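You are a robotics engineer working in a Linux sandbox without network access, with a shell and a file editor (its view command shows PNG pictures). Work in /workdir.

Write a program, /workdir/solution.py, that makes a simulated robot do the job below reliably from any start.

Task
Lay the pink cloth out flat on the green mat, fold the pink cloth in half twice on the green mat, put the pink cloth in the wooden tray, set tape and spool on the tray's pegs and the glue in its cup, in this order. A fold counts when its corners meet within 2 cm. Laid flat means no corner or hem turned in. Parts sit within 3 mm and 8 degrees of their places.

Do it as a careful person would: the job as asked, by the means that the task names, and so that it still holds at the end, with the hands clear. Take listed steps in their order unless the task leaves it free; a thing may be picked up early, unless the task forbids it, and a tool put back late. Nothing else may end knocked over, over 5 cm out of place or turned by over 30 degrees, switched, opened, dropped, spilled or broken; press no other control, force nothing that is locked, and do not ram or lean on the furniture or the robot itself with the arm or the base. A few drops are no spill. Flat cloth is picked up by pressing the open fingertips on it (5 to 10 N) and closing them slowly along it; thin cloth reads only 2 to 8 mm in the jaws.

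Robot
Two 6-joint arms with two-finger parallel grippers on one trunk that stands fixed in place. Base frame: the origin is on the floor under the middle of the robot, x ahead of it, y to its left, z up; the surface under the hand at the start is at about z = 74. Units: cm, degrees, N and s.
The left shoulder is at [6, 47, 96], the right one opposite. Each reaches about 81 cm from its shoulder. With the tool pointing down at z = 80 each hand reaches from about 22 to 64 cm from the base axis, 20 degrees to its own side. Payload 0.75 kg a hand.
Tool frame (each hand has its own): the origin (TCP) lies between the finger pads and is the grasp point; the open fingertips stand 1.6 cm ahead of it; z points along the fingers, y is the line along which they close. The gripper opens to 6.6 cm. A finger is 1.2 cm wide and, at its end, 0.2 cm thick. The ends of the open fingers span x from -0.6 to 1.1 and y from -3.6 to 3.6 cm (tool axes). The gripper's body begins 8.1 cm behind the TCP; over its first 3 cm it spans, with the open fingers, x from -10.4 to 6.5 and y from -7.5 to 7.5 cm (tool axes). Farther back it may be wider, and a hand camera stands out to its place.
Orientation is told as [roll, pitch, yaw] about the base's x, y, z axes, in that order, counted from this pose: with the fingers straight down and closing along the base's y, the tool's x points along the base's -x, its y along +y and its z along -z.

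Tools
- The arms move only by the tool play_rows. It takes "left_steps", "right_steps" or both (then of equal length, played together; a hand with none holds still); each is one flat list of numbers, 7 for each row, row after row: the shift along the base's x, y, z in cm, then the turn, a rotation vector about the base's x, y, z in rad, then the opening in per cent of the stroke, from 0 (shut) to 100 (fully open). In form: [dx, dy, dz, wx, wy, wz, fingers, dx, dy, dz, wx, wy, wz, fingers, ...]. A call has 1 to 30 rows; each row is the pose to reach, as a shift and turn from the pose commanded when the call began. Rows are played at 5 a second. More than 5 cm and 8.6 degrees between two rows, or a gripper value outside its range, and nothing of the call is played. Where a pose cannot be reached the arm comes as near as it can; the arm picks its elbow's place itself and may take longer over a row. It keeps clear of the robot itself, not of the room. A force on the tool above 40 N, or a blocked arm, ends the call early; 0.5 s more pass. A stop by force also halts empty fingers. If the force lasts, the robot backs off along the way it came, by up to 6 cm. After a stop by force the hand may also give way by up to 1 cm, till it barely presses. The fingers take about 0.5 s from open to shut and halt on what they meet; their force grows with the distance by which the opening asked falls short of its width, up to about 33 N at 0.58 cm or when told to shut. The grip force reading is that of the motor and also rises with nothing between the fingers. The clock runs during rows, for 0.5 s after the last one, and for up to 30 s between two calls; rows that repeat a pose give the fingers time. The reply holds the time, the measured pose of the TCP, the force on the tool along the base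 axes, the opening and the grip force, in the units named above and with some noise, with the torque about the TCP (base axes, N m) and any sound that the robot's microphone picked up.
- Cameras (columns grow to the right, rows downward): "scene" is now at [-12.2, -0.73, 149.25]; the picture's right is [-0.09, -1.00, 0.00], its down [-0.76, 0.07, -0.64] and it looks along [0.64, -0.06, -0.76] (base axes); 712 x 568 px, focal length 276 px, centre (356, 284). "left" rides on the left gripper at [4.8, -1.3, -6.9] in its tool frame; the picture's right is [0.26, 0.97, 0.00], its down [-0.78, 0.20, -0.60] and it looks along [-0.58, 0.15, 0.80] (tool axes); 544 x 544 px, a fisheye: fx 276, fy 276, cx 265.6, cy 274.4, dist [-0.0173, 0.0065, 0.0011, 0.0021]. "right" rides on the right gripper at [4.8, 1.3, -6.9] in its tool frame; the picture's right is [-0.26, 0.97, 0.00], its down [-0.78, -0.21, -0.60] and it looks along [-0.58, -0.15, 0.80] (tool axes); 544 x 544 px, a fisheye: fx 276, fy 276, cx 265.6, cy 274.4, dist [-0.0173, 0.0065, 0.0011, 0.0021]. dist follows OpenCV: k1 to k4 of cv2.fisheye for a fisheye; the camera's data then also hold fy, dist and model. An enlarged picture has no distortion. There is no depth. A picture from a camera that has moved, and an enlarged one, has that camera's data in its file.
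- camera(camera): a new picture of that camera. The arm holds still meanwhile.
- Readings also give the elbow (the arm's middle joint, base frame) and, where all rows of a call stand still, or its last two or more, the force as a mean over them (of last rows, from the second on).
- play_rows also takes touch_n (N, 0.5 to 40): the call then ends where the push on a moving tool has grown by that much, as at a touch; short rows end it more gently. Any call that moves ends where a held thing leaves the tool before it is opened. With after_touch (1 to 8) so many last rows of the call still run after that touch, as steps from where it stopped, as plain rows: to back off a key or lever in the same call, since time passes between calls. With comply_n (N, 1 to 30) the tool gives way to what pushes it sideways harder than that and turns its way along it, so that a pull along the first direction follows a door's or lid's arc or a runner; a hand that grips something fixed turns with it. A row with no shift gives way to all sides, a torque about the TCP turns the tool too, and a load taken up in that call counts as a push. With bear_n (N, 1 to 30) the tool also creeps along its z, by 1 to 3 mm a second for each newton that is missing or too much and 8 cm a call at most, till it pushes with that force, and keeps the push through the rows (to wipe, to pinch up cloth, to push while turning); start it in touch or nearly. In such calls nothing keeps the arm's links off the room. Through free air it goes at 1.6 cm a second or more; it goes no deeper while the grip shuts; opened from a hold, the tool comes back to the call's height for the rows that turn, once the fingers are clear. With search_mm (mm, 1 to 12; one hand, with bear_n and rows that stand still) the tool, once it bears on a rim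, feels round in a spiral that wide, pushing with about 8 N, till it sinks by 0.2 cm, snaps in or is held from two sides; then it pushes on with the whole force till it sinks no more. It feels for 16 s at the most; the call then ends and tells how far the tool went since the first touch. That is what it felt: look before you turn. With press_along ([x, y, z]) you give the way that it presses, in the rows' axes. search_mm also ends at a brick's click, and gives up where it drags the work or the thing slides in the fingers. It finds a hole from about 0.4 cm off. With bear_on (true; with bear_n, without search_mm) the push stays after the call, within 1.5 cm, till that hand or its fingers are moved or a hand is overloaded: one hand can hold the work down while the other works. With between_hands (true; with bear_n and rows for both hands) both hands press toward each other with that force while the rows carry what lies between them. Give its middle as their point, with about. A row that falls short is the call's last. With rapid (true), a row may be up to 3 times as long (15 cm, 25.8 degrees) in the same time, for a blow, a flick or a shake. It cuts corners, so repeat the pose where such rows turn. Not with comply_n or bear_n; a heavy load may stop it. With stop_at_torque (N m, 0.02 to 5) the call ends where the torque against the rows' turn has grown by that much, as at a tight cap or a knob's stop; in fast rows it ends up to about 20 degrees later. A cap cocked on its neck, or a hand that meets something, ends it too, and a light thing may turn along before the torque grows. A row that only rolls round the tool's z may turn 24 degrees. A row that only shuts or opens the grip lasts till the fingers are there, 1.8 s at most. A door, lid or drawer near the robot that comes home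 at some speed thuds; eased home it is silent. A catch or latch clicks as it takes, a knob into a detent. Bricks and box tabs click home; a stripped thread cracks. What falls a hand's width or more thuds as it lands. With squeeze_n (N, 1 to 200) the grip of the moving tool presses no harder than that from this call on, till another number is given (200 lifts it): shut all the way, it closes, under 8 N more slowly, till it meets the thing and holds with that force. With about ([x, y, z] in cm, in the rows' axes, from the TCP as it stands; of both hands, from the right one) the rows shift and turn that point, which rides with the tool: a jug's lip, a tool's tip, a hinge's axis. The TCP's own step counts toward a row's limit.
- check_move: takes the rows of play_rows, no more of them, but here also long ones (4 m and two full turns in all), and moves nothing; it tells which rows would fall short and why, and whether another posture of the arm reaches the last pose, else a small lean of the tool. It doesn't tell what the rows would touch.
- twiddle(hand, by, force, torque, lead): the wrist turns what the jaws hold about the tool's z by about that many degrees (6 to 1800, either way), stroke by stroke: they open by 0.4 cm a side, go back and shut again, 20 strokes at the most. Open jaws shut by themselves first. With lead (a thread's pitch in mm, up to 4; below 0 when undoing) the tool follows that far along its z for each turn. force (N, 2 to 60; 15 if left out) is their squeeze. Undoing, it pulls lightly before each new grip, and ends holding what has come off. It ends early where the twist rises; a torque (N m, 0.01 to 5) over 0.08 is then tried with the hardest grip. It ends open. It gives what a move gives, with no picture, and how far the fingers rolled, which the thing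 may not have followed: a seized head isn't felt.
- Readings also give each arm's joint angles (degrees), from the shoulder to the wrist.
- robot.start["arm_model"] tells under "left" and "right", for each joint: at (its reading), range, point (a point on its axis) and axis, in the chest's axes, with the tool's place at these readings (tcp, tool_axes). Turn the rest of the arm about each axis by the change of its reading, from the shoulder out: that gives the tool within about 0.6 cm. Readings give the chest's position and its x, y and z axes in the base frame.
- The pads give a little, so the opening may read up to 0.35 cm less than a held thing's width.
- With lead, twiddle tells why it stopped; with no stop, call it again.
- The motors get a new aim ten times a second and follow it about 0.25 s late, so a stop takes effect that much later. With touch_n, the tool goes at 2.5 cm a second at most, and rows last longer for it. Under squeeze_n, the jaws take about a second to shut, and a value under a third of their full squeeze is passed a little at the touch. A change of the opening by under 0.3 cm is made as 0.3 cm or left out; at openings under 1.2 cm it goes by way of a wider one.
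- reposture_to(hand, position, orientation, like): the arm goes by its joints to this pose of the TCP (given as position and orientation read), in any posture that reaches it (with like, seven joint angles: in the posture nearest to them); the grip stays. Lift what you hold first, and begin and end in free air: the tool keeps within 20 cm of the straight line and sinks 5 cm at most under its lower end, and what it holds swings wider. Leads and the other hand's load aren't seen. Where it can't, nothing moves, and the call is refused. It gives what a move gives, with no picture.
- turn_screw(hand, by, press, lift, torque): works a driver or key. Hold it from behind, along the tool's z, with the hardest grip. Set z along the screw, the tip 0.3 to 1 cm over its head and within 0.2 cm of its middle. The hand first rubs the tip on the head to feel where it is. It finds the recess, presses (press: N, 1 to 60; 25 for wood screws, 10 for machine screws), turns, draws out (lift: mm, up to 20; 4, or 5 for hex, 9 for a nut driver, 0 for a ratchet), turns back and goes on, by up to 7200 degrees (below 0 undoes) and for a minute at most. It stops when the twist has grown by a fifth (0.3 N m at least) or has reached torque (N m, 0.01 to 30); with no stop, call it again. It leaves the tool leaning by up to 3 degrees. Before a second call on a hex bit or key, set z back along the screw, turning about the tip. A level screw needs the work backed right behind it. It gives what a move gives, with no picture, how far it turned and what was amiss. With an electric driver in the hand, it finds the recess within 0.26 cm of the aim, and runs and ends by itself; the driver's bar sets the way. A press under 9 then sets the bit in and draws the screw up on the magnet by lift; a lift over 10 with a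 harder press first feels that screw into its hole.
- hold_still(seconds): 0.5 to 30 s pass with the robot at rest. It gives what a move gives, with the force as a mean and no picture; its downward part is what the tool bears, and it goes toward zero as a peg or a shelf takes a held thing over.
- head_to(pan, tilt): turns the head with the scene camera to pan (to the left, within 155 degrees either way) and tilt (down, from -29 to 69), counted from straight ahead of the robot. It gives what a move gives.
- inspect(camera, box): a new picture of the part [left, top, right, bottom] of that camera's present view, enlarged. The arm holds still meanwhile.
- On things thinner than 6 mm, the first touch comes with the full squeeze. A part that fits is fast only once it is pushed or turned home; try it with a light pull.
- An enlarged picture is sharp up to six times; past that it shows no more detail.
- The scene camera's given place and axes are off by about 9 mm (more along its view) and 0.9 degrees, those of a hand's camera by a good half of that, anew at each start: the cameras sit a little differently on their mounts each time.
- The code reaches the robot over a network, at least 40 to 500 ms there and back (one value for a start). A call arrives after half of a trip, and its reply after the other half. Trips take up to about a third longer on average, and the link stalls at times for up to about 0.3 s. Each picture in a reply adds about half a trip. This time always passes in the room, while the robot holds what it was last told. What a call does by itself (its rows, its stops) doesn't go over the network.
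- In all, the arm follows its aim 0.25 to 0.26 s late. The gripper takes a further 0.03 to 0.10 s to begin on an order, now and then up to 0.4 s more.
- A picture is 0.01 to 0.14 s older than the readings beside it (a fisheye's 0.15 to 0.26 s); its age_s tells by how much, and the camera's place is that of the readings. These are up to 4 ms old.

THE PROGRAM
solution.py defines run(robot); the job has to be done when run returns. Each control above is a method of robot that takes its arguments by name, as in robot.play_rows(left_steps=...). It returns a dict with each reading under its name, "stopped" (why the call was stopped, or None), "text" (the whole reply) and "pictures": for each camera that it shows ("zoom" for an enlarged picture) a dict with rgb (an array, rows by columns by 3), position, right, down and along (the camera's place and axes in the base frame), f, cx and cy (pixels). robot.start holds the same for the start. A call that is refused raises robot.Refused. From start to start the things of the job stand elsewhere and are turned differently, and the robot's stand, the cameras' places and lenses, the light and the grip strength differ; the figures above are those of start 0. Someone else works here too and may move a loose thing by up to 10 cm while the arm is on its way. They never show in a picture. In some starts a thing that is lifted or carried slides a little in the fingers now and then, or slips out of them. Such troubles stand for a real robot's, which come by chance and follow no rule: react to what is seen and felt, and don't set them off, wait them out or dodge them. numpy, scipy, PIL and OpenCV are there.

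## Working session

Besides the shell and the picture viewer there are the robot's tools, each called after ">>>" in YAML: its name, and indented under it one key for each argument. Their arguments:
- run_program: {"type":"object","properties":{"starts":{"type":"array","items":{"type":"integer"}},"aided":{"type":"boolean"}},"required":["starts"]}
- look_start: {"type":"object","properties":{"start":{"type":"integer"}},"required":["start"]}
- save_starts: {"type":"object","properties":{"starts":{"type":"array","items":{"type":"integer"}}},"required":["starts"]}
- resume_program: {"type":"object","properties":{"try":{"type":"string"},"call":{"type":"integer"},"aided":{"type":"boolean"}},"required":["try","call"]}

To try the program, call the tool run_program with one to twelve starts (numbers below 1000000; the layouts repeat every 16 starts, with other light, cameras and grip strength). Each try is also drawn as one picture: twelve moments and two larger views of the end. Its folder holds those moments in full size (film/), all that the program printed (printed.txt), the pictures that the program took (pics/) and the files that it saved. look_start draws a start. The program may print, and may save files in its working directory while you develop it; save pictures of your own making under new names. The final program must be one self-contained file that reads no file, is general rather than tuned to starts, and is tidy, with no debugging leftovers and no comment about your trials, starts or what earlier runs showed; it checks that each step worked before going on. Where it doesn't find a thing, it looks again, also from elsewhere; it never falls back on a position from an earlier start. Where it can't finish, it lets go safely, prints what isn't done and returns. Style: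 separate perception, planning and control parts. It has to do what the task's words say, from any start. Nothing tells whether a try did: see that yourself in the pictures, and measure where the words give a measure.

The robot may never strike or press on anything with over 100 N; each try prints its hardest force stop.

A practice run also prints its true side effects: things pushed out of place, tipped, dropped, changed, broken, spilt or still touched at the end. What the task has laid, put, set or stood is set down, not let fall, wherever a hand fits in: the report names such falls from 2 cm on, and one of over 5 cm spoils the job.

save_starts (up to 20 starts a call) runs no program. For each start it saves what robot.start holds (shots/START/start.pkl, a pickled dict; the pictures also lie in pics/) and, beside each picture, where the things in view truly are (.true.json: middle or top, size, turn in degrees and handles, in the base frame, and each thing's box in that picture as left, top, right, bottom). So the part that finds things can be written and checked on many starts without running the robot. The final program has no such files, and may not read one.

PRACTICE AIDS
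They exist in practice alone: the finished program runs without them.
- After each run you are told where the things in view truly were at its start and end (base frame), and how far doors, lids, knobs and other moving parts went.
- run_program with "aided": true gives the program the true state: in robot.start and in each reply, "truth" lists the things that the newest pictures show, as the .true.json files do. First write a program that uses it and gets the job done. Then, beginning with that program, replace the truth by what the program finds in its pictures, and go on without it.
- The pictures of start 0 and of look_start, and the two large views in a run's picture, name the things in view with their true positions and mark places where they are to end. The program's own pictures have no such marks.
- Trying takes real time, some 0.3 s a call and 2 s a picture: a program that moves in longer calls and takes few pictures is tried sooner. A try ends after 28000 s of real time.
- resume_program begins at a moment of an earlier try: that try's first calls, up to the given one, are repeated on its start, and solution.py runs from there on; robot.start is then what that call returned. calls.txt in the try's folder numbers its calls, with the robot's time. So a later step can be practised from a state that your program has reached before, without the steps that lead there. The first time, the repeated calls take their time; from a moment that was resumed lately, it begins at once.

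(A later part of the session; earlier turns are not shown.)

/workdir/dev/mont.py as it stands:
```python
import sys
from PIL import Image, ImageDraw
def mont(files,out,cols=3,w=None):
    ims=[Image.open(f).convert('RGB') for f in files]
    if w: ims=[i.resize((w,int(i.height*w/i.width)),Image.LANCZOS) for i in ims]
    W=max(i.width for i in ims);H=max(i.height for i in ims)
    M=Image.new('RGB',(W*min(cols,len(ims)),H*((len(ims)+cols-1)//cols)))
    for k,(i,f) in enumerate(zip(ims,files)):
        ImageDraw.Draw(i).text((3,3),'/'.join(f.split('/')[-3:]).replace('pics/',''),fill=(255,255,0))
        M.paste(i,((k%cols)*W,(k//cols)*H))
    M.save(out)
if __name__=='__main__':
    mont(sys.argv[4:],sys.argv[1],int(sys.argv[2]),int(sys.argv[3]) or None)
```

```bash
cd /workdir; cat src/60_control.py src/70_spread.py
```

```text
# ======================================================================== control

class Rig:
    """Moves the hands in true coordinates and takes calibrated pictures."""

    def __init__(self, robot):
        self.robot, self.reply = robot, robot.start
        self.arms = {side: Arm(side, robot.start) for side in SIDES}
        self.lag = {side: np.zeros(6) for side in SIDES}
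        self.opening = {side: STROKE for side in SIDES}
        self.empty = {side: 0.0 for side in SIDES}
        self.aim = {}
        for side, arm in self.arms.items():
            p, R = arm.read_pose(robot.start)
            self.aim[side] = Place(p + R @ TIPS, bearing(-R[:, 0]))
        self.scene = self.given_scene = View(robot.start["pictures"]["scene"])
        self.mat = None

    # ---- readings

    def joints(self, side):
        arm = self.arms[side]
        return arm.inverse(*arm.read_pose(self.reply))

    def pose(self, side):
        return self.arms[side].true_pose(self.joints(side))

    def place(self, side):
        return self.aim[side]._replace(p=self.tips(side))

    def tips(self, side):
        p, R = self.pose(side)
        return p + R @ TIPS

    def width(self, side):
        return self.reply[side + "_width"]

    # ---- pictures

    def scene_view(self, points):
        """An enlarged picture of the scene camera that shows these points."""
        pixels = self.scene.pixels(points)
        size = np.array(self.scene.rgb.shape[1::-1])
        box = np.r_[np.clip(pixels.min(0), 0, size - 20), np.clip(pixels.max(0), 20, size)]
        reply = self.robot.inspect(camera="scene", box=[int(v) for v in box])
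        return View(reply["pictures"]["zoom"]).posed(self.scene.p, self.scene.R)

    def table_view(self, centre, half, height=5.0):
        half = np.broadcast_to(half, 2)
        return self.scene_view([at(centre[:2] + half * [i, j], z) for i in (-1, 1) for j in (-1, 1)
                                for z in (TABLE_Z, TABLE_Z + height)])

    def hand_view(self, side, learn=False):
        """A hand camera's picture; with learn, the mat in it also refines the arm's model."""
        arm = self.arms[side]
        view = View(self.robot.camera(camera=side)["pictures"][side])
        if learn:
            guess = arm.corrected(view)
            located = locate_on_mat(guess, self.mat)
            if located and (len(arm.sightings) < 3 or norm(located.p - guess.p) < 1.0):
                if len(arm.tip_rays) < 5 and self.width(side) > STROKE - 0.1:
                    arm.learn_fingertips(view)
                arm.learn(view, located)
        return arm.corrected(view)

    def find_tray(self, park=True):
        """The tray's frame; it stands to the right of the mat."""
        centre = self.mat.to_base([0.0, -38.0])
        for half in ((28.0, 30.0), (36.0, 42.0)):
            tray = find_tray(self.table_view(centre, half, 10.0), centre)
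            if tray is not None:
                return tray
            if park:
                self.go("right", self.rest_place("right").moved([-6.0, -14.0, 6.0]))
        raise Trouble("the tray is not in view")

    # ---- motion

    def _leg(self, starts, ends, speed):
        """Joint readings for the rows of one straight leg, the same number for each hand."""
        spins = {s: [self.arms[s].spin(e.p, e.heading) for e in (starts[s], ends[s])] for s in ends}
        size = max(max(norm(ends[s].p - starts[s].p), abs(spins[s][1] - spins[s][0]) / 3,
                       norm(np.subtract(ends[s][2:], starts[s][2:])) / 3) for s in ends)
        shares = np.linspace(0.0, 1.0, 2 + int(size / 1.5))
        tracks, effort = {}, np.full(len(shares) - 1, 1e-6)
        for side, end in ends.items():
            arm, start, track = self.arms[side], starts[side], []
            for u in shares:
                p = start.p + u * (end.p - start.p)
                heading = arm.azimuth(p) + np.interp(u, (0, 1), spins[side])
                lean = start[2:] + u * np.subtract(end[2:], start[2:])
                track.append(arm.joints_for(Place(p, heading, *lean)))
            tracks[side] = np.unwrap(track, axis=0)
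            p, R = arm.forward(tracks[side])
            turns = np.linalg.norm(turn_vector(R[1:] @ R[:-1].transpose(0, 2, 1)), axis=1)
            effort = np.max([effort, np.linalg.norm(np.diff(p, axis=0), axis=1) / speed, np.degrees(turns) / 6.8], 0)
        run = np.r_[0.0, np.cumsum(effort)]
        marks = np.linspace(0.0, run[-1], math.ceil(run[-1]) + 1)
        return {s: np.array([np.interp(marks, run, joint) for joint in t.T]).T for s, t in tracks.items()}

    def _commands(self, side, track):
        """Commanded joints for a track, led ahead of it by each joint's friction band."""
        now = self.joints(side)
        fade = np.clip(1.0 - np.arange(len(track)) / min(len(track) - 1, 6), 0.0, 1.0)[:, None]
        track = track + fade * (now - track[0])
        lags, anchor = [self.lag[side]], now.copy()
        for q in track[1:]:
            moves = np.abs(q - anchor) > 0.001
            lags.append(np.where(moves, np.sign(q - anchor) * Arm.FRICTION, lags[-1]))
            anchor[moves] = q[moves]
        self.lag[side] = lags[-1]
        return track + np.array(lags)

    def follow(self, paths, speed=3.6, settle=0, opening=None, may_stop=False, **options):
        """Moves one or both hands through lists of places; speed is in cm a row."""
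        starts, legs = {side: self.place(side) for side in paths}, []
        for ends in zip(*paths.values()):
            ends = dict(zip(paths, ends))
            legs.append(self._leg(starts, ends, speed))
            starts = ends
        poses = {}
        for side in paths:
            track = np.vstack([legs[0][side][:1]] + [leg[side][1:] for leg in legs])
            poses[side] = self._commands(side, track)
            self.aim[side] = starts[side]
            if opening is not None:
                self.opening[side] = opening
        while self._too_long(poses).any():
            gaps = np.nonzero(self._too_long(poses))[0]
            poses = {s: np.insert(q, gaps + 1, (q[gaps] + q[gaps + 1]) / 2, 0) for s, q in poses.items()}
        poses = {s: self.arms[s].forward(np.vstack([q] + [q[-1:]] * settle)) for s, q in poses.items()}
        count = len(next(iter(poses.values()))[0]) - 1
        bounds = np.linspace(0, count, math.ceil(count / 30) + 1).round().astype(int)
        for first, last in zip(bounds[:-1], bounds[1:]):
            rows = {side: np.c_[p[first + 1:last + 1] - p[first], turn_vector(R[first + 1:last + 1] @ R[first].T),
                                np.full(last - first, self.opening[side])] for side, (p, R) in poses.items()}
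            stopped = self.play(rows, **options)
            if stopped:
                for side in paths:
                    self.lag[side] = np.zeros(6)
                    self.aim[side] = self.place(side)._replace(heading=bearing(self.pose(side)[1][:, 1]) - 90.0)
                if may_stop:
                    return stopped
                raise Trouble(stopped)
        return None

    def _too_long(self, commands):
        long = False
        for side, q in commands.items():
            p, R = self.arms[side].forward(q)
            turns = np.linalg.norm(turn_vector(R[1:] @ R[:-1].transpose(0, 2, 1)), axis=1)
            long = long | (np.linalg.norm(np.diff(p, axis=0), axis=1) > 4.9) | (np.degrees(turns) > 8.4)
        return long

    def play(self, rows, **options):
        """Plays rows whose last column is the opening in cm; returns why it stopped, if it did."""
        scale = [1, 1, 1, 1, 1, 1, 100.0 / STROKE]
        steps = {side + "_steps": [round(float(v), 5) for v in (np.asarray(r) * scale).ravel()]
                 for side, r in rows.items()}
        self.reply = self.robot.play_rows(**steps, **options)
        return self.reply["stopped"]

    def go(self, side, *places, **options):
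        return self.follow({side: places}, **options)

    def reach(self, side, place, tolerance, tries=3, speed=2.0):
        """Goes to a place and corrects until the hand is there."""
        for _ in range(tries):
            if norm(self.tips(side) - place.p) < tolerance:
                break
            self.go(side, place, settle=1, speed=speed)

    def home_in(self, side, place, tolerance):
        """Comes down to a place the same way each time, so that the joints' friction repeats, till it is met."""
        back = 0.8 * toward(self.arms[side].azimuth(place.p) + 140.0)
        via = place.moved(at(back, 1.0))._replace(roll=place.roll + 1.5)
        for _ in range(4):
            self.go(side, via, place, speed=0.7, settle=1)
            if norm(self.tips(side) - place.p) < tolerance:
                break

    def sink(self, side, depth, **options):
        """Goes slowly straight down, with no allowance for joints that turn round."""
        depths = np.linspace(0.0, depth, 2 + int(depth / 0.2))[1:]
        return self.play({side: [[0, 0, -d, 0, 0, 0, self.opening[side]] for d in depths]}, **options)

    def fingers(self, sides, *openings, **options):
        """Works the fingers through these openings while the hands stand still."""
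        for side in sides:
            self.opening[side] = openings[-1]
        return self.play({side: [[0, 0, 0, 0, 0, 0, w] for w in openings] for side in sides}, **options)

    def rest_place(self, side):
        p = at(self.arms[side].shoulder[:2] + 27.0 * toward(-SIGN[side] * 8.0), 102.0)
        return Place(p, self.arms[side].azimuth(p))

    def park(self, *sides):
        """Lifts open hands and takes them out of the scene camera's way."""
        raised = {s: self.place(s).at_height(max(self.tips(s)[2], 86.0)) for s in sides}
        self.follow({s: [raised[s], self.rest_place(s)] for s in sides})

    def look_closely(self, spots):
        """Pictures of the hand cameras, each from where it sees its spot clear of the fingers."""
        paths = {}
        for side, spot in spots.items():
            above = spot.moved(self.arms[side].rotation(spot.moved(9.0 * UP)) @ [-3.5, 0.0, -9.5])
            now = self.place(side)
            level = max(above.p[2], TABLE_Z + 12.0)
            paths[side] = [now.at_height(max(now.p[2], level)), above.at_height(level + 1.0), above]
        self.follow(paths, opening=STROKE, settle=2)
        return {side: self.hand_view(side, learn=True) for side in spots}

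    def clear_of_fingers(self, side, view, points):
        """Which points a hand's camera sees well, on its own side of the fingertips."""
        p, R = self.pose(side)
        normal = np.cross(R[:, 1], p + R @ [TIP_CORNER_X + 0.4, 0.0, TIP_AHEAD] - view.p)
        rays = points - view.p
        ahead = rays @ view.R[:, 2] / np.linalg.norm(rays, axis=-1)
        return (rays @ normal * (normal @ R[:, 0]) > 0) & (ahead > math.cos(0.92))

    def press(self, slides, force, opening=None):
        """Presses the fingertips on the table; then the hands slide along it while the fingers go to this opening."""
        steps = 2 if max(map(norm, slides.values())) < 0.1 else 7
        shares = np.r_[np.zeros(12), np.linspace(0.0, 1.0, steps + 1)[1:], np.ones(2 if steps > 2 else 0)]
        rows = {}
        for side, slide in slides.items():
            before = self.opening[side]
            self.opening[side] = before if opening is None else opening
            widths = before + shares * (self.opening[side] - before)
            rows[side] = np.c_[np.outer(shares, slide), np.zeros((len(shares), 4)), widths]
        return self.play(rows, bear_n=force, press_along=[0, 0, -1])

    def pinch(self, pinches, force=6.0, exact=False):
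        """Presses the open fingertips on the cloth and shuts them along it.

        With exact, the hands first set down again until the fingertips stand just where they should.
        """
        above = {}
        for side, pinch in pinches.items():
            radial = pinch.middle - self.arms[side].shoulder[:2]
            drift = unit(radial) * np.interp(norm(radial), (30.0, 48.0), (0.0, 0.35))
            above[side] = pinch.place.moved(at(-drift, 0.6))
            self.opening[side] = pinch.width
        for _ in range(4):
            self.follow({s: [p.moved(3.0 * UP), p] for s, p in above.items()}, speed=2.0, settle=1)
            if not exact:
                for side, place in above.items():
                    self.reach(side, place, 0.4, tries=1)
                break
            self.press({side: np.zeros(2) for side in above}, force)
            misses = {side: (self.tips(side) - pinches[side].place.p)[:2] for side in above}
            above = {side: place.moved(at(-0.85 * misses[side], 0.0)) for side, place in above.items()
                     if norm(misses[side]) > 0.45 or abs(misses[side] @ toward(place.heading + 90.0)) > 0.15}
            if not above:
                break
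        self.press({side: pinch.slide for side, pinch in pinches.items()}, force, 0.0)

    def holds(self, side):
        return self.opening[side] == 0.0 and self.width(side) > self.empty[side] + 0.105

    def let_go_safely(self):
        """Lowers what the hands hold until it is borne, opens them and takes them away."""
        try:
            for side in SIDES:
                if self.holds(side):
                    self.go(side, self.place(side).at_height(TABLE_Z + 1.5), speed=1.0, touch_n=8.0, may_stop=True)
            self.fingers(SIDES, STROKE)
            self.park(*SIDES)
        except (Trouble, self.robot.Refused) as trouble:
            print("could not take the hands away:", trouble)

    # ---- calibration

    def calibrate(self):
        """Ties the scene camera and both arms to the mat, whose lines give true poses."""
        self.follow({side: [self.rest_place(side)] for side in SIDES}, opening=0.0, settle=3)
        self.empty = {side: self.width(side) for side in SIDES}
        self.scene = self.given_scene = View(self.robot.camera(camera="scene")["pictures"]["scene"])
        mat = find_mat(self.scene)
        if mat is None:
            raise Trouble("the mat is not in view")
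        view = self.table_view(mat.origin, MAT_HALF + 4.0, 0.0)
        mat = find_mat(view) or mat
        fit = fit_grid(view, mat.yaw, rough=False)
        if fit is not None:
            R, phase, height = fit
            view = view.posed(at(view.p, MAT_Z + height), turn("z", mat.yaw) @ R)
            mat = mat._replace(origin=(find_mat(view) or mat).origin)
            mat = mat._replace(origin=mat.to_base(wrap(mat.to_local(view.p) - phase, 2.0)))
            self.scene = self.scene.posed(view.p, view.R)
        self.mat = mat
        near = ((-15, 16, 86, 0), (-14, 17, 82, 55), (6, 17, 83, -10), (-3, 4, 84, -35))
        turns = {"left": (0, 1, 2, 3), "right": (3, 2, 1, 0)}
        for step in range(4):
            paths = {}
            for side in SIDES:
                x, y, z, spin = near[turns[side][step]]
                p = at(mat.to_base([x, SIGN[side] * y]), z)
                paths[side] = [Place(p, self.arms[side].azimuth(p) + SIGN[side] * spin)]
            self.follow(paths, opening=STROKE, settle=2)
            for side in SIDES:
                self.hand_view(side, learn=True)
        if min(len(arm.sightings) for arm in self.arms.values()) < 2:
            raise Trouble("the hand cameras do not see the mat")



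# ======================================================================== the job: cloth

class ClothHands:
    """Finds the cloth, pinches it up and lets go of it."""

    def __init__(self, rig):
        self.rig = rig
        self.grips = {}

    def holding(self):
        return [side for side in SIDES if self.rig.holds(side)]

    def look(self):
        """The cloth's outline; where it is missing or cut off, the free hands leave and the view widens."""
        rig, centre = self.rig, np.array([47.0, 12.0])
        outline = find_cloth(rig.table_view(centre, (27.0, 48.0)), centre, 60.0)
        if outline is None or np.abs(outline.points - centre)[:, 1].max() > 47.0:
            rig.park(*[side for side in SIDES if side not in self.holding()])
            outline = find_cloth(rig.table_view(centre * [1, 0], (40.0, 75.0)), centre * [1, 0], 75.0)
        if outline is None:
            raise Trouble("the cloth is not in view")
        return outline

    def look_closely(self, outline, spots):
        """For each hand, the outline with the part about its spot as that hand's camera sees it."""
        views = self.rig.look_closely(spots)
        return {side: refine_cloth(outline, view, lambda p: self.rig.clear_of_fingers(side, view, p))
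                for side, view in views.items()}

    def release(self, *sides, park=True):
        if sides:
            self.rig.fingers(sides, ALONG_HEMS.width)
            if park:
                self.rig.park(*sides)

    def put_down(self):
        """Lowers whatever the hands still hold, and lets go of it."""
        rig, held = self.rig, self.holding()
        if any(rig.tips(side)[2] > MAT_Z + 5.0 for side in held):
            rig.follow({side: [rig.place(side).at_height(MAT_Z + 4.0)] for side in held}, may_stop=True)
        self.release(*SIDES)

    def lift(self, sides, height):
        """Lifts hands that have just shut on the cloth; tells whether they all hold it."""
        rig = self.rig
        rig.follow({side: [rig.place(side).moved(height * UP)] for side in sides}, speed=1.5, may_stop=True)
        return all(rig.holds(side) for side in sides)


class Pair:
    """Two grips on the cloth, which move like the ends of one bar so that the cloth is never twisted.

    The bar's way is the bearing from the right hand to the left one.
    """

    def __init__(self, rig):
        self.rig = rig
        left, right = (rig.tips(side)[:2] for side in SIDES)
        self.middle, self.way, self.span = (left + right) / 2, bearing(left - right), norm(left - right)
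        self.headings = {side: rig.aim[side].heading - self.way for side in SIDES}
        self.tilts = {side: 0.0 for side in SIDES}
        self.square = 90.0 + rig.mat.yaw

    def has_ahead(self, outline):
        """Whether the cloth lies on the bar's right, which is ahead once the bar is square."""
        return cross2(toward(self.way), outline.points.mean(0) - self.middle) < 0

    def places(self, middle, height, way=None, lean=(0.0, 0.0)):
        """The hands' places; lean is the level direction, in degrees long, in which the fingers are rolled."""
        way = self.square if way is None else way
        places = {}
        for side in SIDES:
            heading = self.headings[side] + way
            p = at(middle + SIGN[side] * toward(way) * self.span / 2, MAT_Z + height)
            places[side] = self.rig.arms[side].allowed(Place(p, heading, self.tilts[side], toward(heading + 90.0) @ lean))
        return places

    def follow(self, *steps, **options):
        self.rig.follow({side: [step[side] for step in steps] for side in SIDES}, **options)

    def hang(self, middle, height):
        """Lifts the cloth clear of the table and turns the bar square to the mat."""
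        turning = wrap(self.square - self.way)
        steps = [self.places(self.middle + u * (middle - self.middle), np.interp(u, (0, 1), (12.0, height)),
                             self.way + u * turning) for u in (0.35, 0.7, 1.0)]
        self.follow({side: self.rig.place(side).moved(7.0 * UP) for side in SIDES}, *steps, settle=1)

    def stretch(self, most):
        """Draws the hands apart until the cloth between them is taut, or this long."""
        rig = self.rig
        for side in 3 * SIDES:
            before = self.span
            if before > most - 1.0:
                break
            rig.fingers([side], *[0.0] * 10, bear_n=2.0, press_along=[0, SIGN[side], 0])
            self.span = norm(rig.tips("left") - rig.tips("right"))
            if self.span - before < 1.2:
                self.span -= 0.8
                break
        self.span = min(self.span, most)

    def lay(self, start, top, end):
        """Lowers the hanging cloth along a slope, so that it trails behind the hands."""
        back = unit(start - end)
        self.follow(self.places(start, top), settle=4)
        self.follow(self.places(start - 2.0 * back, top - 3.5), self.places(end + 10.0 * back, 6.5),
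                    self.places(end, 2.5), speed=2.5)


class Spreader(ClothHands):
    """Opens the cloth out by hanging it from corners and laying it down as a trail."""

    def __init__(self, rig):
        super().__init__(rig)
        self.misses = 0          # pinches in a row that caught nothing
        self.trails = 0          # lays from one hand since the last fresh start
        self.relays = 0          # lays from a hem since the last fresh start
        self.near_misses = 0     # lays that left the cloth nearly flat
        self.held_hem = None     # the bearing that the hem held last faces

    def run(self):
        """Works on the cloth until it lies flat on the mat; returns how it lies."""
        self.rig.park(*SIDES)
        for _ in range(45):
            try:
                held = self.holding()
                if len(held) == 1:
                    self.open_from_corner(held[0])
                elif held:
                    self.put_down()
                else:
                    sheet = Sheet(self.look(), self.rig.mat)
                    if self.is_flat(sheet):
                        return sheet
                    self.work_on(sheet.outline)
            except Trouble as trouble:
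                print("spreading:", trouble)
                if len(self.holding()) == 1:
                    self.release(OTHER[self.holding()[0]])
                else:
                    self.put_down()
        raise Trouble("the cloth does not lie flat")

    def is_flat(self, sheet):
        """Every pinch leaves a crease, so that small flaws count for less after several lays."""
        flaw, limit = sheet.flaw_as_open(), min(1.0 + 0.12 * self.near_misses, 1.5)
        self.near_misses += flaw < 2.0
        return flaw < limit and sheet.extent < MAT_HALF

    def work_on(self, outline):
        hems = share_hems(outline, self.rig.arms, self.held_hem)
        if hems and self.misses < 3 and self.relays < 4:
            self.lay_from_hem(outline, hems[self.misses // 2 % len(hems)])
        else:
            self.relays, self.trails, self.held_hem = 0, 0, None
            corners = heap_corners(outline)
            side = "left" if corners[0].xy[1] > 0 else "right"
            self.take_one_of(side, outline, corners, [ALONG_HEMS])

    def take(self, outline, corners, style):
        """Pinches up these corners, one a hand, where the hands' cameras find them; tells whether all are held."""
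        arms = self.rig.arms
        pinches = {side: plan_pinch(arms[side], corner, style) for side, corner in corners.items()}
        spots = {side: pinches[side].place._replace(p=at(c.xy + c.inward, MAT_Z)) for side, c in corners.items()}
        for side, close in self.look_closely(outline, spots).items():
            corner = close and close.corner_like(corners[side])
            if not corner:
                return False
            pinches[side] = plan_pinch(arms[side], corner, style) or pinches[side]
        self.rig.pinch(pinches)
        self.grips.update(pinches)
        return self.lift(pinches, 2.5)

    def take_one_of(self, side, outline, corners, styles):
        """Tries the corner and the style whose turn it is; after a miss the hand is taken away."""
        options = [(c, style) for c in corners for style in styles if plan_pinch(self.rig.arms[side], c, style)]
        if options:
            corner, style = options[self.misses % len(options)]
            if self.take(outline, {side: corner}, style):
                self.misses = 0
                return True
        self.misses += 1
        self.release(side)
        return False

    def trail(self, side):
        """Hangs the cloth from one hand and lays it down behind that hand."""
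        rig, sign = self.rig, SIGN[side]
        top, low = np.array([27.0, -sign * 13.0, 121.0]), np.array([62.0, sign * 20.0, MAT_Z + 3.0])
        heading = bearing(top - low) + self.grips[side].swing
        top, low = (rig.arms[side].allowed(Place(p, heading)) for p in (top, low))
        rig.go(side, rig.place(side).at_height(max(rig.tips(side)[2], 100.0)), top, settle=3)
        rig.go(side, low.moved(at(3.0 * unit((top.p - low.p)[:2]), 0.5)), low, speed=3.0)
        self.trails += 1

    def open_from_corner(self, keeper):
        """From one grip: a short trail passes its tip to the other hand, a long one leads to a whole hem."""
        rig, picker = self.rig, OTHER[keeper]
        self.trail(keeper)
        outline, grip = self.look(), rig.tips(keeper)[:2]
        tip = outline.farthest(lambda p: np.linalg.norm(p - grip, axis=1))
        if outline.depth(grip) < -12.0:
            self.release(keeper)
        elif norm(tip.xy - grip) < (CLOTH + 2.5, CLOTH - 1.0, CLOTH - 5.0)[min(self.trails, 3) - 1]:
            self.release(keeper)
            self.take_one_of(picker, outline, [tip], [AT_TIP, ALONG_HEMS])
        else:
            outline = self.join(picker, outline, lambda o: shoulders(o, grip, SIGN[keeper]), [ACROSS_EDGE])
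            self.lay_from_side(keeper, outline)

    def join(self, picker, outline, find, styles):
        """The free hand takes one of the corners that find picks; returns the outline it was taken from."""
        self.misses = 0
        while not self.take_one_of(picker, outline, find(outline), styles):
            if self.misses > 2:
                self.release(*SIDES)
                raise Trouble("the second hand found no hold")
            outline = self.look()
        return outline

    def lay_from_side(self, keeper, outline):
        """Lays the cloth from a corner and a point on a far hem, which bares the corner next to the held one."""
        rig, picker, pair = self.rig, OTHER[keeper], Pair(self.rig)
        if not pair.has_ahead(outline):
            y = 1.5 + SIGN[keeper] * (14.5 - pair.span / 2)
            pair.hang(np.array([30.0, y]), CLOTH + 3.0)
            pair.lay(np.array([26.0, y]), CLOTH + 3.0, np.array([64.0, y]))
            outline, grip, other = self.look(), rig.tips(keeper)[:2], rig.tips(picker)[:2]
            if any(ends["left"].xy[0] + ends["right"].xy[0] < 2 * (grip[0] - 22.0) for ends in share_hems(outline, rig.arms)):
                self.held_hem = 0.0
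                self.release(*SIDES)
                return
            self.release(picker, park=False)
            outline = self.join(picker, outline, lambda o: trailing_corners(o, grip, other), [AT_TIP, ALONG_HEMS])
        self.lay_flat(outline)

    def lay_from_hem(self, outline, ends):
        if self.take(outline, ends, AT_TIP):
            self.misses, self.relays = 0, self.relays + 1
            self.lay_flat(outline)
        else:
            self.misses += 1
            self.release(*SIDES)

    def lay_flat(self, outline):
        """Lays the cloth from one whole hem onto its place; the corners are let go while the hands draw outward."""
        rig, pair = self.rig, Pair(self.rig)
        ahead = 1.0 if pair.has_ahead(outline) else -1.0
        trail, middle = ahead * toward(rig.mat.yaw), spot_on_mat(rig.mat, (45.5, -2.0), CLOTH / 2)
        insets = np.array([self.grips[side].inset for side in SIDES])
        top = CLOTH - insets.min() + 2.5
        pair.headings = {side: self.grips[side].swing - ahead * (90.0 + SIGN[side] * 45.0) for side in SIDES}
        pair.hang(middle, top + 0.5)
        pair.stretch(CLOTH - insets.sum() + 0.5)
        start = np.array([74.0, middle[1] + 3.0] if ahead > 0 else [24.0, middle[1]])
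        pair.lay(start, top, middle - trail * (CLOTH / 2 - insets.mean()))
        outward = {side: at(3.0 * (SIGN[side] * toward(pair.square) - trail), 0.0) for side in SIDES}
        pair.follow({side: rig.place(side).moved(outward[side]) for side in SIDES}, speed=1.1, opening=4.0)
        rig.park(*SIDES)
        self.held_hem = bearing(-trail)
```

```bash
cd /workdir; cat src/75_fold.py src/95_job.py; cat dev/build.sh; cat dev/last.sh
```

```text
class Folder(ClothHands):
    """Folds the cloth by taking it up at both ends of the crease, so that its halves hang together."""
    HANG = CLOTH / 2 - 3.0       # from the fingertips to the hems
    HALF_WAY = 14.0              # from the first grip on the second crease to the other one

    def __init__(self, rig, patience):
        super().__init__(rig)
        self.patience = patience

    def checked(self, folds):
        sheet = Sheet(self.look(), self.rig.mat)
        if sheet.flaw_as_folded(folds) > self.patience or sheet.extent > MAT_HALF:
            raise Trouble(f"fold {folds} does not lie true")
        return sheet

    def take_edges(self, sheet, edges, inset, facing):
        """Pinches up the middles of these edges, one a hand, with the hands facing inward (1) or outward (-1)."""
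        rig = self.rig
        pinches = {side: pinch_at(rig.arms[side], sheet.edge_middle(k) + inset * sheet.inwards[k],
                                  bearing(facing * sheet.inwards[k])) for side, k in edges.items()}
        if not all(pinches.values()):
            raise Trouble("the cloth is out of reach")
        closer = self.look_closely(sheet.outline, {side: pinch.place for side, pinch in pinches.items()})
        if any(close is None or abs(close.depth(pinches[side].middle) - inset) > 1.0 for side, close in closer.items()):
            return False
        rig.pinch(pinches, exact=True)
        return self.lift(pinches, 1.5)

    def take_crease(self, sheet, edges, inset, facing):
        for _ in range(3):
            if self.take_edges(sheet, edges, inset, facing):
                return
            self.release(*edges)
            before, sheet = sheet, Sheet(self.look(), self.rig.mat)
            if np.abs(sheet.sides - before.sides).max() > 1.0:
                break
        raise Trouble("the crease could not be picked up")

    def lay(self, pair, way, end, back, drag):
        """Hangs the cloth up, and lays it down toward end, dragging it that far so that its layers lie taut."""
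        rig, lean = self.rig, 28.0 * back
        pair.follow(pair.places(pair.middle, self.HANG + 3.8, pair.way),
                    pair.places(end + (self.HANG + drag) * back, self.HANG + 2.5, way), speed=2.5, settle=3)
        pair.follow(pair.places(end + (drag + 1.5) * back, 3.8, way, lean), pair.places(end, 1.1, way, lean),
                    speed=2.0, settle=1)
        rig.fingers(SIDES, 2.5)
        pair.follow(*[{side: rig.place(side).moved(at(-2.5 * back, rise)) for side in SIDES} for rise in (2.5, 8.0)], speed=1.5)
        rig.park(*SIDES)

    def fold_once(self, sheet):
        """The crease runs from left to right and ends up on the far side."""
        mat = self.rig.mat
        self.take_crease(sheet, {"left": 0, "right": 2}, 1.6, 1.0)
        pair, ahead = Pair(self.rig), toward(mat.yaw)
        middle = spot_on_mat(mat, (40.5, -5.5), (CLOTH / 4, CLOTH / 2))
        self.lay(pair, pair.square, middle + ahead * (CLOTH / 4 - 1.5), -ahead, 6.0)
        return self.checked(1)

    def fold_again(self, strip):
        """The right hand lifts the middle of the first crease; the left one shuts on the ridge that this raises."""
        rig = self.rig
        self.take_crease(strip, {"right": 3}, 0.9, -1.0)
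        rig.go("right", rig.place("right").at_height(MAT_Z + 6.0), speed=1.5, settle=2)
        grip = rig.tips("right")[:2]
        along = unit(Sheet(self.look(), rig.mat).middles[1] - grip)
        ridge = Place(at(grip + (self.HALF_WAY - 0.5) * along, MAT_Z + 0.8), bearing(-along), 28.0)
        rig.go("left", *[ridge.moved(at(3.0 * along, rise)) for rise in (14.0, 6.0)], opening=STROKE, settle=1)
        rig.go("left", ridge, speed=1.5, settle=1)
        rig.reach("left", ridge, 0.25)
        if rig.fingers(["left"], *np.linspace(5.5, 0.0, 6), 0.0):
            rig.fingers(["left"], 0.0, 0.0)
        if len(self.holding()) < 2:
            raise Trouble("the ridge is not in both hands")
        pair = Pair(rig)
        pair.span, pair.tilts = self.HALF_WAY + 0.8, {side: rig.aim[side].tilt for side in SIDES}
        pair.follow(pair.places(pair.middle, 8.0, pair.way), speed=2.5)
        back = toward(70.0)
        middle = spot_on_mat(rig.mat, (42.5, -7.2), CLOTH / 3)
        self.lay(pair, 160.0, middle - back * (CLOTH / 4 - 1.5), back, 10.0)
        return self.checked(2)


class Stower(ClothHands):
    """Scoops up the folded cloth by its crease and draws it into the tray, with the right hand."""
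    SIDE = "right"
    ROLL = 30.0

    def run(self, packet, patience):
        rig = self.rig
        for _ in range(4):
            tray = rig.find_tray()
            try:
                if self.scoop(packet):
                    self.draw_into(tray)
            except Trouble as trouble:
                print("stowing:", trouble)
            self.put_down()
            tray = rig.find_tray()
            outline = find_cloth(rig.table_view(tray.origin, 22.0), tray.origin, 22.0, TRAY_Z + 0.4)
            if outline is not None and Sheet(outline, tray).extent < TRAY_HALF - 0.5:
                if Sheet(outline, tray).flaw_as_folded(2) < patience + 0.3:
                    return
            packet = Sheet(self.look(), rig.mat)
            if np.abs(tray.to_local(packet.outline.points)).max(1).min() < TRAY_HALF + 4.0:
                self.fetch(packet.outline, tray)
                break
            if packet.flaw_as_folded(2) > patience:
                break
        raise Trouble("the cloth does not lie folded in the tray")

    def scoop(self, packet):
        rig, side = self.rig, self.SIDE
        point, inward = packet.edge_middle(2), packet.inwards[2]
        place = scoop_place(rig.arms[side], point, inward, self.ROLL, 3.5)
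        close = self.look_closely(packet.outline, {side: Place(at(point, MAT_Z), place.heading)})[side]
        if close is None or abs(close.depth(point)) > 1.0:
            return False
        rig.go(side, place.moved(6.0 * UP), place, opening=3.5, settle=2)
        rig.reach(side, place, 0.3, tries=1)
        rig.press({side: 4.2 * inward}, 2.0)
        if rig.fingers([side], 2.0, 1.0, 0.0, 0.0):
            rig.fingers([side], 0.0, 0.0)
        return self.lift([side], 2.0)

    def draw_into(self, tray):
        """The cloth trails on the table and over the rim, so that its layers stay together."""
        rig, side = self.rig, self.SIDE

        def place(x, y, z):
            return Place(at(tray.to_base([x, y]), z), tray.yaw, 0.0, self.ROLL)

        high = MAT_Z + 7.0
        rig.go(side, rig.place(side).at_height(high), place(1.0, 25.0, high), speed=2.0)
        tray = fit_tray(rig.table_view(tray.to_base([-16.0, 0.0]), 20.0), tray) or rig.find_tray(park=False)
        rig.go(side, place(1.0, 13.0, high), speed=2.0)
        low = place(1.0, -7.25, TRAY_Z + 1.3)
        rig.go(side, place(1.0, -0.25, TRAY_Z + 4.8), low, speed=1.5, settle=1)
        rig.fingers([side], 2.0)
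        rig.go(side, place(1.0, -9.25, TRAY_Z + 2.8), place(1.0, -10.75, TRAY_Z + 6.3), place(1.0, -10.75, TRAY_Z + 13.0),
               speed=1.0)

    def fetch(self, outline, tray):
        """Takes a cloth that lies badly in or by the tray back to the mat."""
        rig, side = self.rig, self.SIDE
        spots = np.mgrid[-7.0:7.1:1.0, -7.0:30.1:1.0].reshape(2, -1).T
        spots = tray.to_base(spots[np.abs(spots[:, 1] - TRAY_HALF) > 5.0])
        spot = max(spots, key=outline.depth)
        pinch = pinch_at(rig.arms[side], spot, tray.yaw)
        if pinch is None or outline.depth(spot) < 0.0:
            return
        rig.go(side, pinch.place.moved(10.0 * UP))
        rig.pinch({side: pinch._replace(place=pinch.place.moved(0.6 * UP))})
        if self.lift([side], 28.0):
            over_mat = Place(at(rig.mat.origin, MAT_Z + 28.0), tray.yaw)
            rig.go(side, over_mat, over_mat.moved([0.0, -10.0, -24.0]), may_stop=True)
        self.put_down()


# ======================================================================== the whole job

def fold_and_stow(rig, todo):
    """Takes the cloth through its steps; where one fails, the cloth is spread out afresh."""
    steps = list(todo)
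    for patience in (1.0, 1.1, 1.3, 1.6, 2.0):
        todo[:] = steps
        sheet = Spreader(rig).run()
        todo.pop(0)
        folder = Folder(rig, patience)
        try:
            packet = folder.fold_again(folder.fold_once(sheet))
            todo.pop(0)
            Stower(rig).run(packet, patience)
            todo.pop(0)
            return
        except Trouble as trouble:
            print("starting over with the cloth:", trouble)
            folder.put_down()
    raise Trouble("the cloth keeps failing")


def run(robot):
    rig = Rig(robot)
    todo = ["lay the cloth out flat", "fold it twice", "put it in the tray", "set tape, spool and glue"]
    try:
        rig.calibrate()
        fold_and_stow(rig, todo)
        Setter(rig).run()
    except (Trouble, robot.Refused) as trouble:
        print(f"gave up ({trouble}); not done: {', '.join(todo)}")
        rig.let_go_safely()
#!/bin/bash
cd /workdir; cat src/*.py dev/$1.py dev/harness.py > solution.py; python3 -m py_compile solution.py; python3 -m pyflakes solution.py 2>/dev/null | head
#!/bin/bash
# usage: last.sh N [cols] [width] [pattern]  - logs of the last N runs and a montage of their pictures
cd /workdir; date +%H:%M; n=${1:-1}; rs=$(ls -d runs/* | tail -$n)
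for r in $rs; do echo "== $r"; grep -v "   pull \[" $r/log.txt | cut -c1-${W:-250}; done
rm -f /tmp/m.png; f=""; for r in $rs; do f="$f $(ls $r/d*${4:-}*.jpg 2>/dev/null)"; done
python3 dev/mont.py /tmp/m.png ${2:-4} ${3:-400} $f
```

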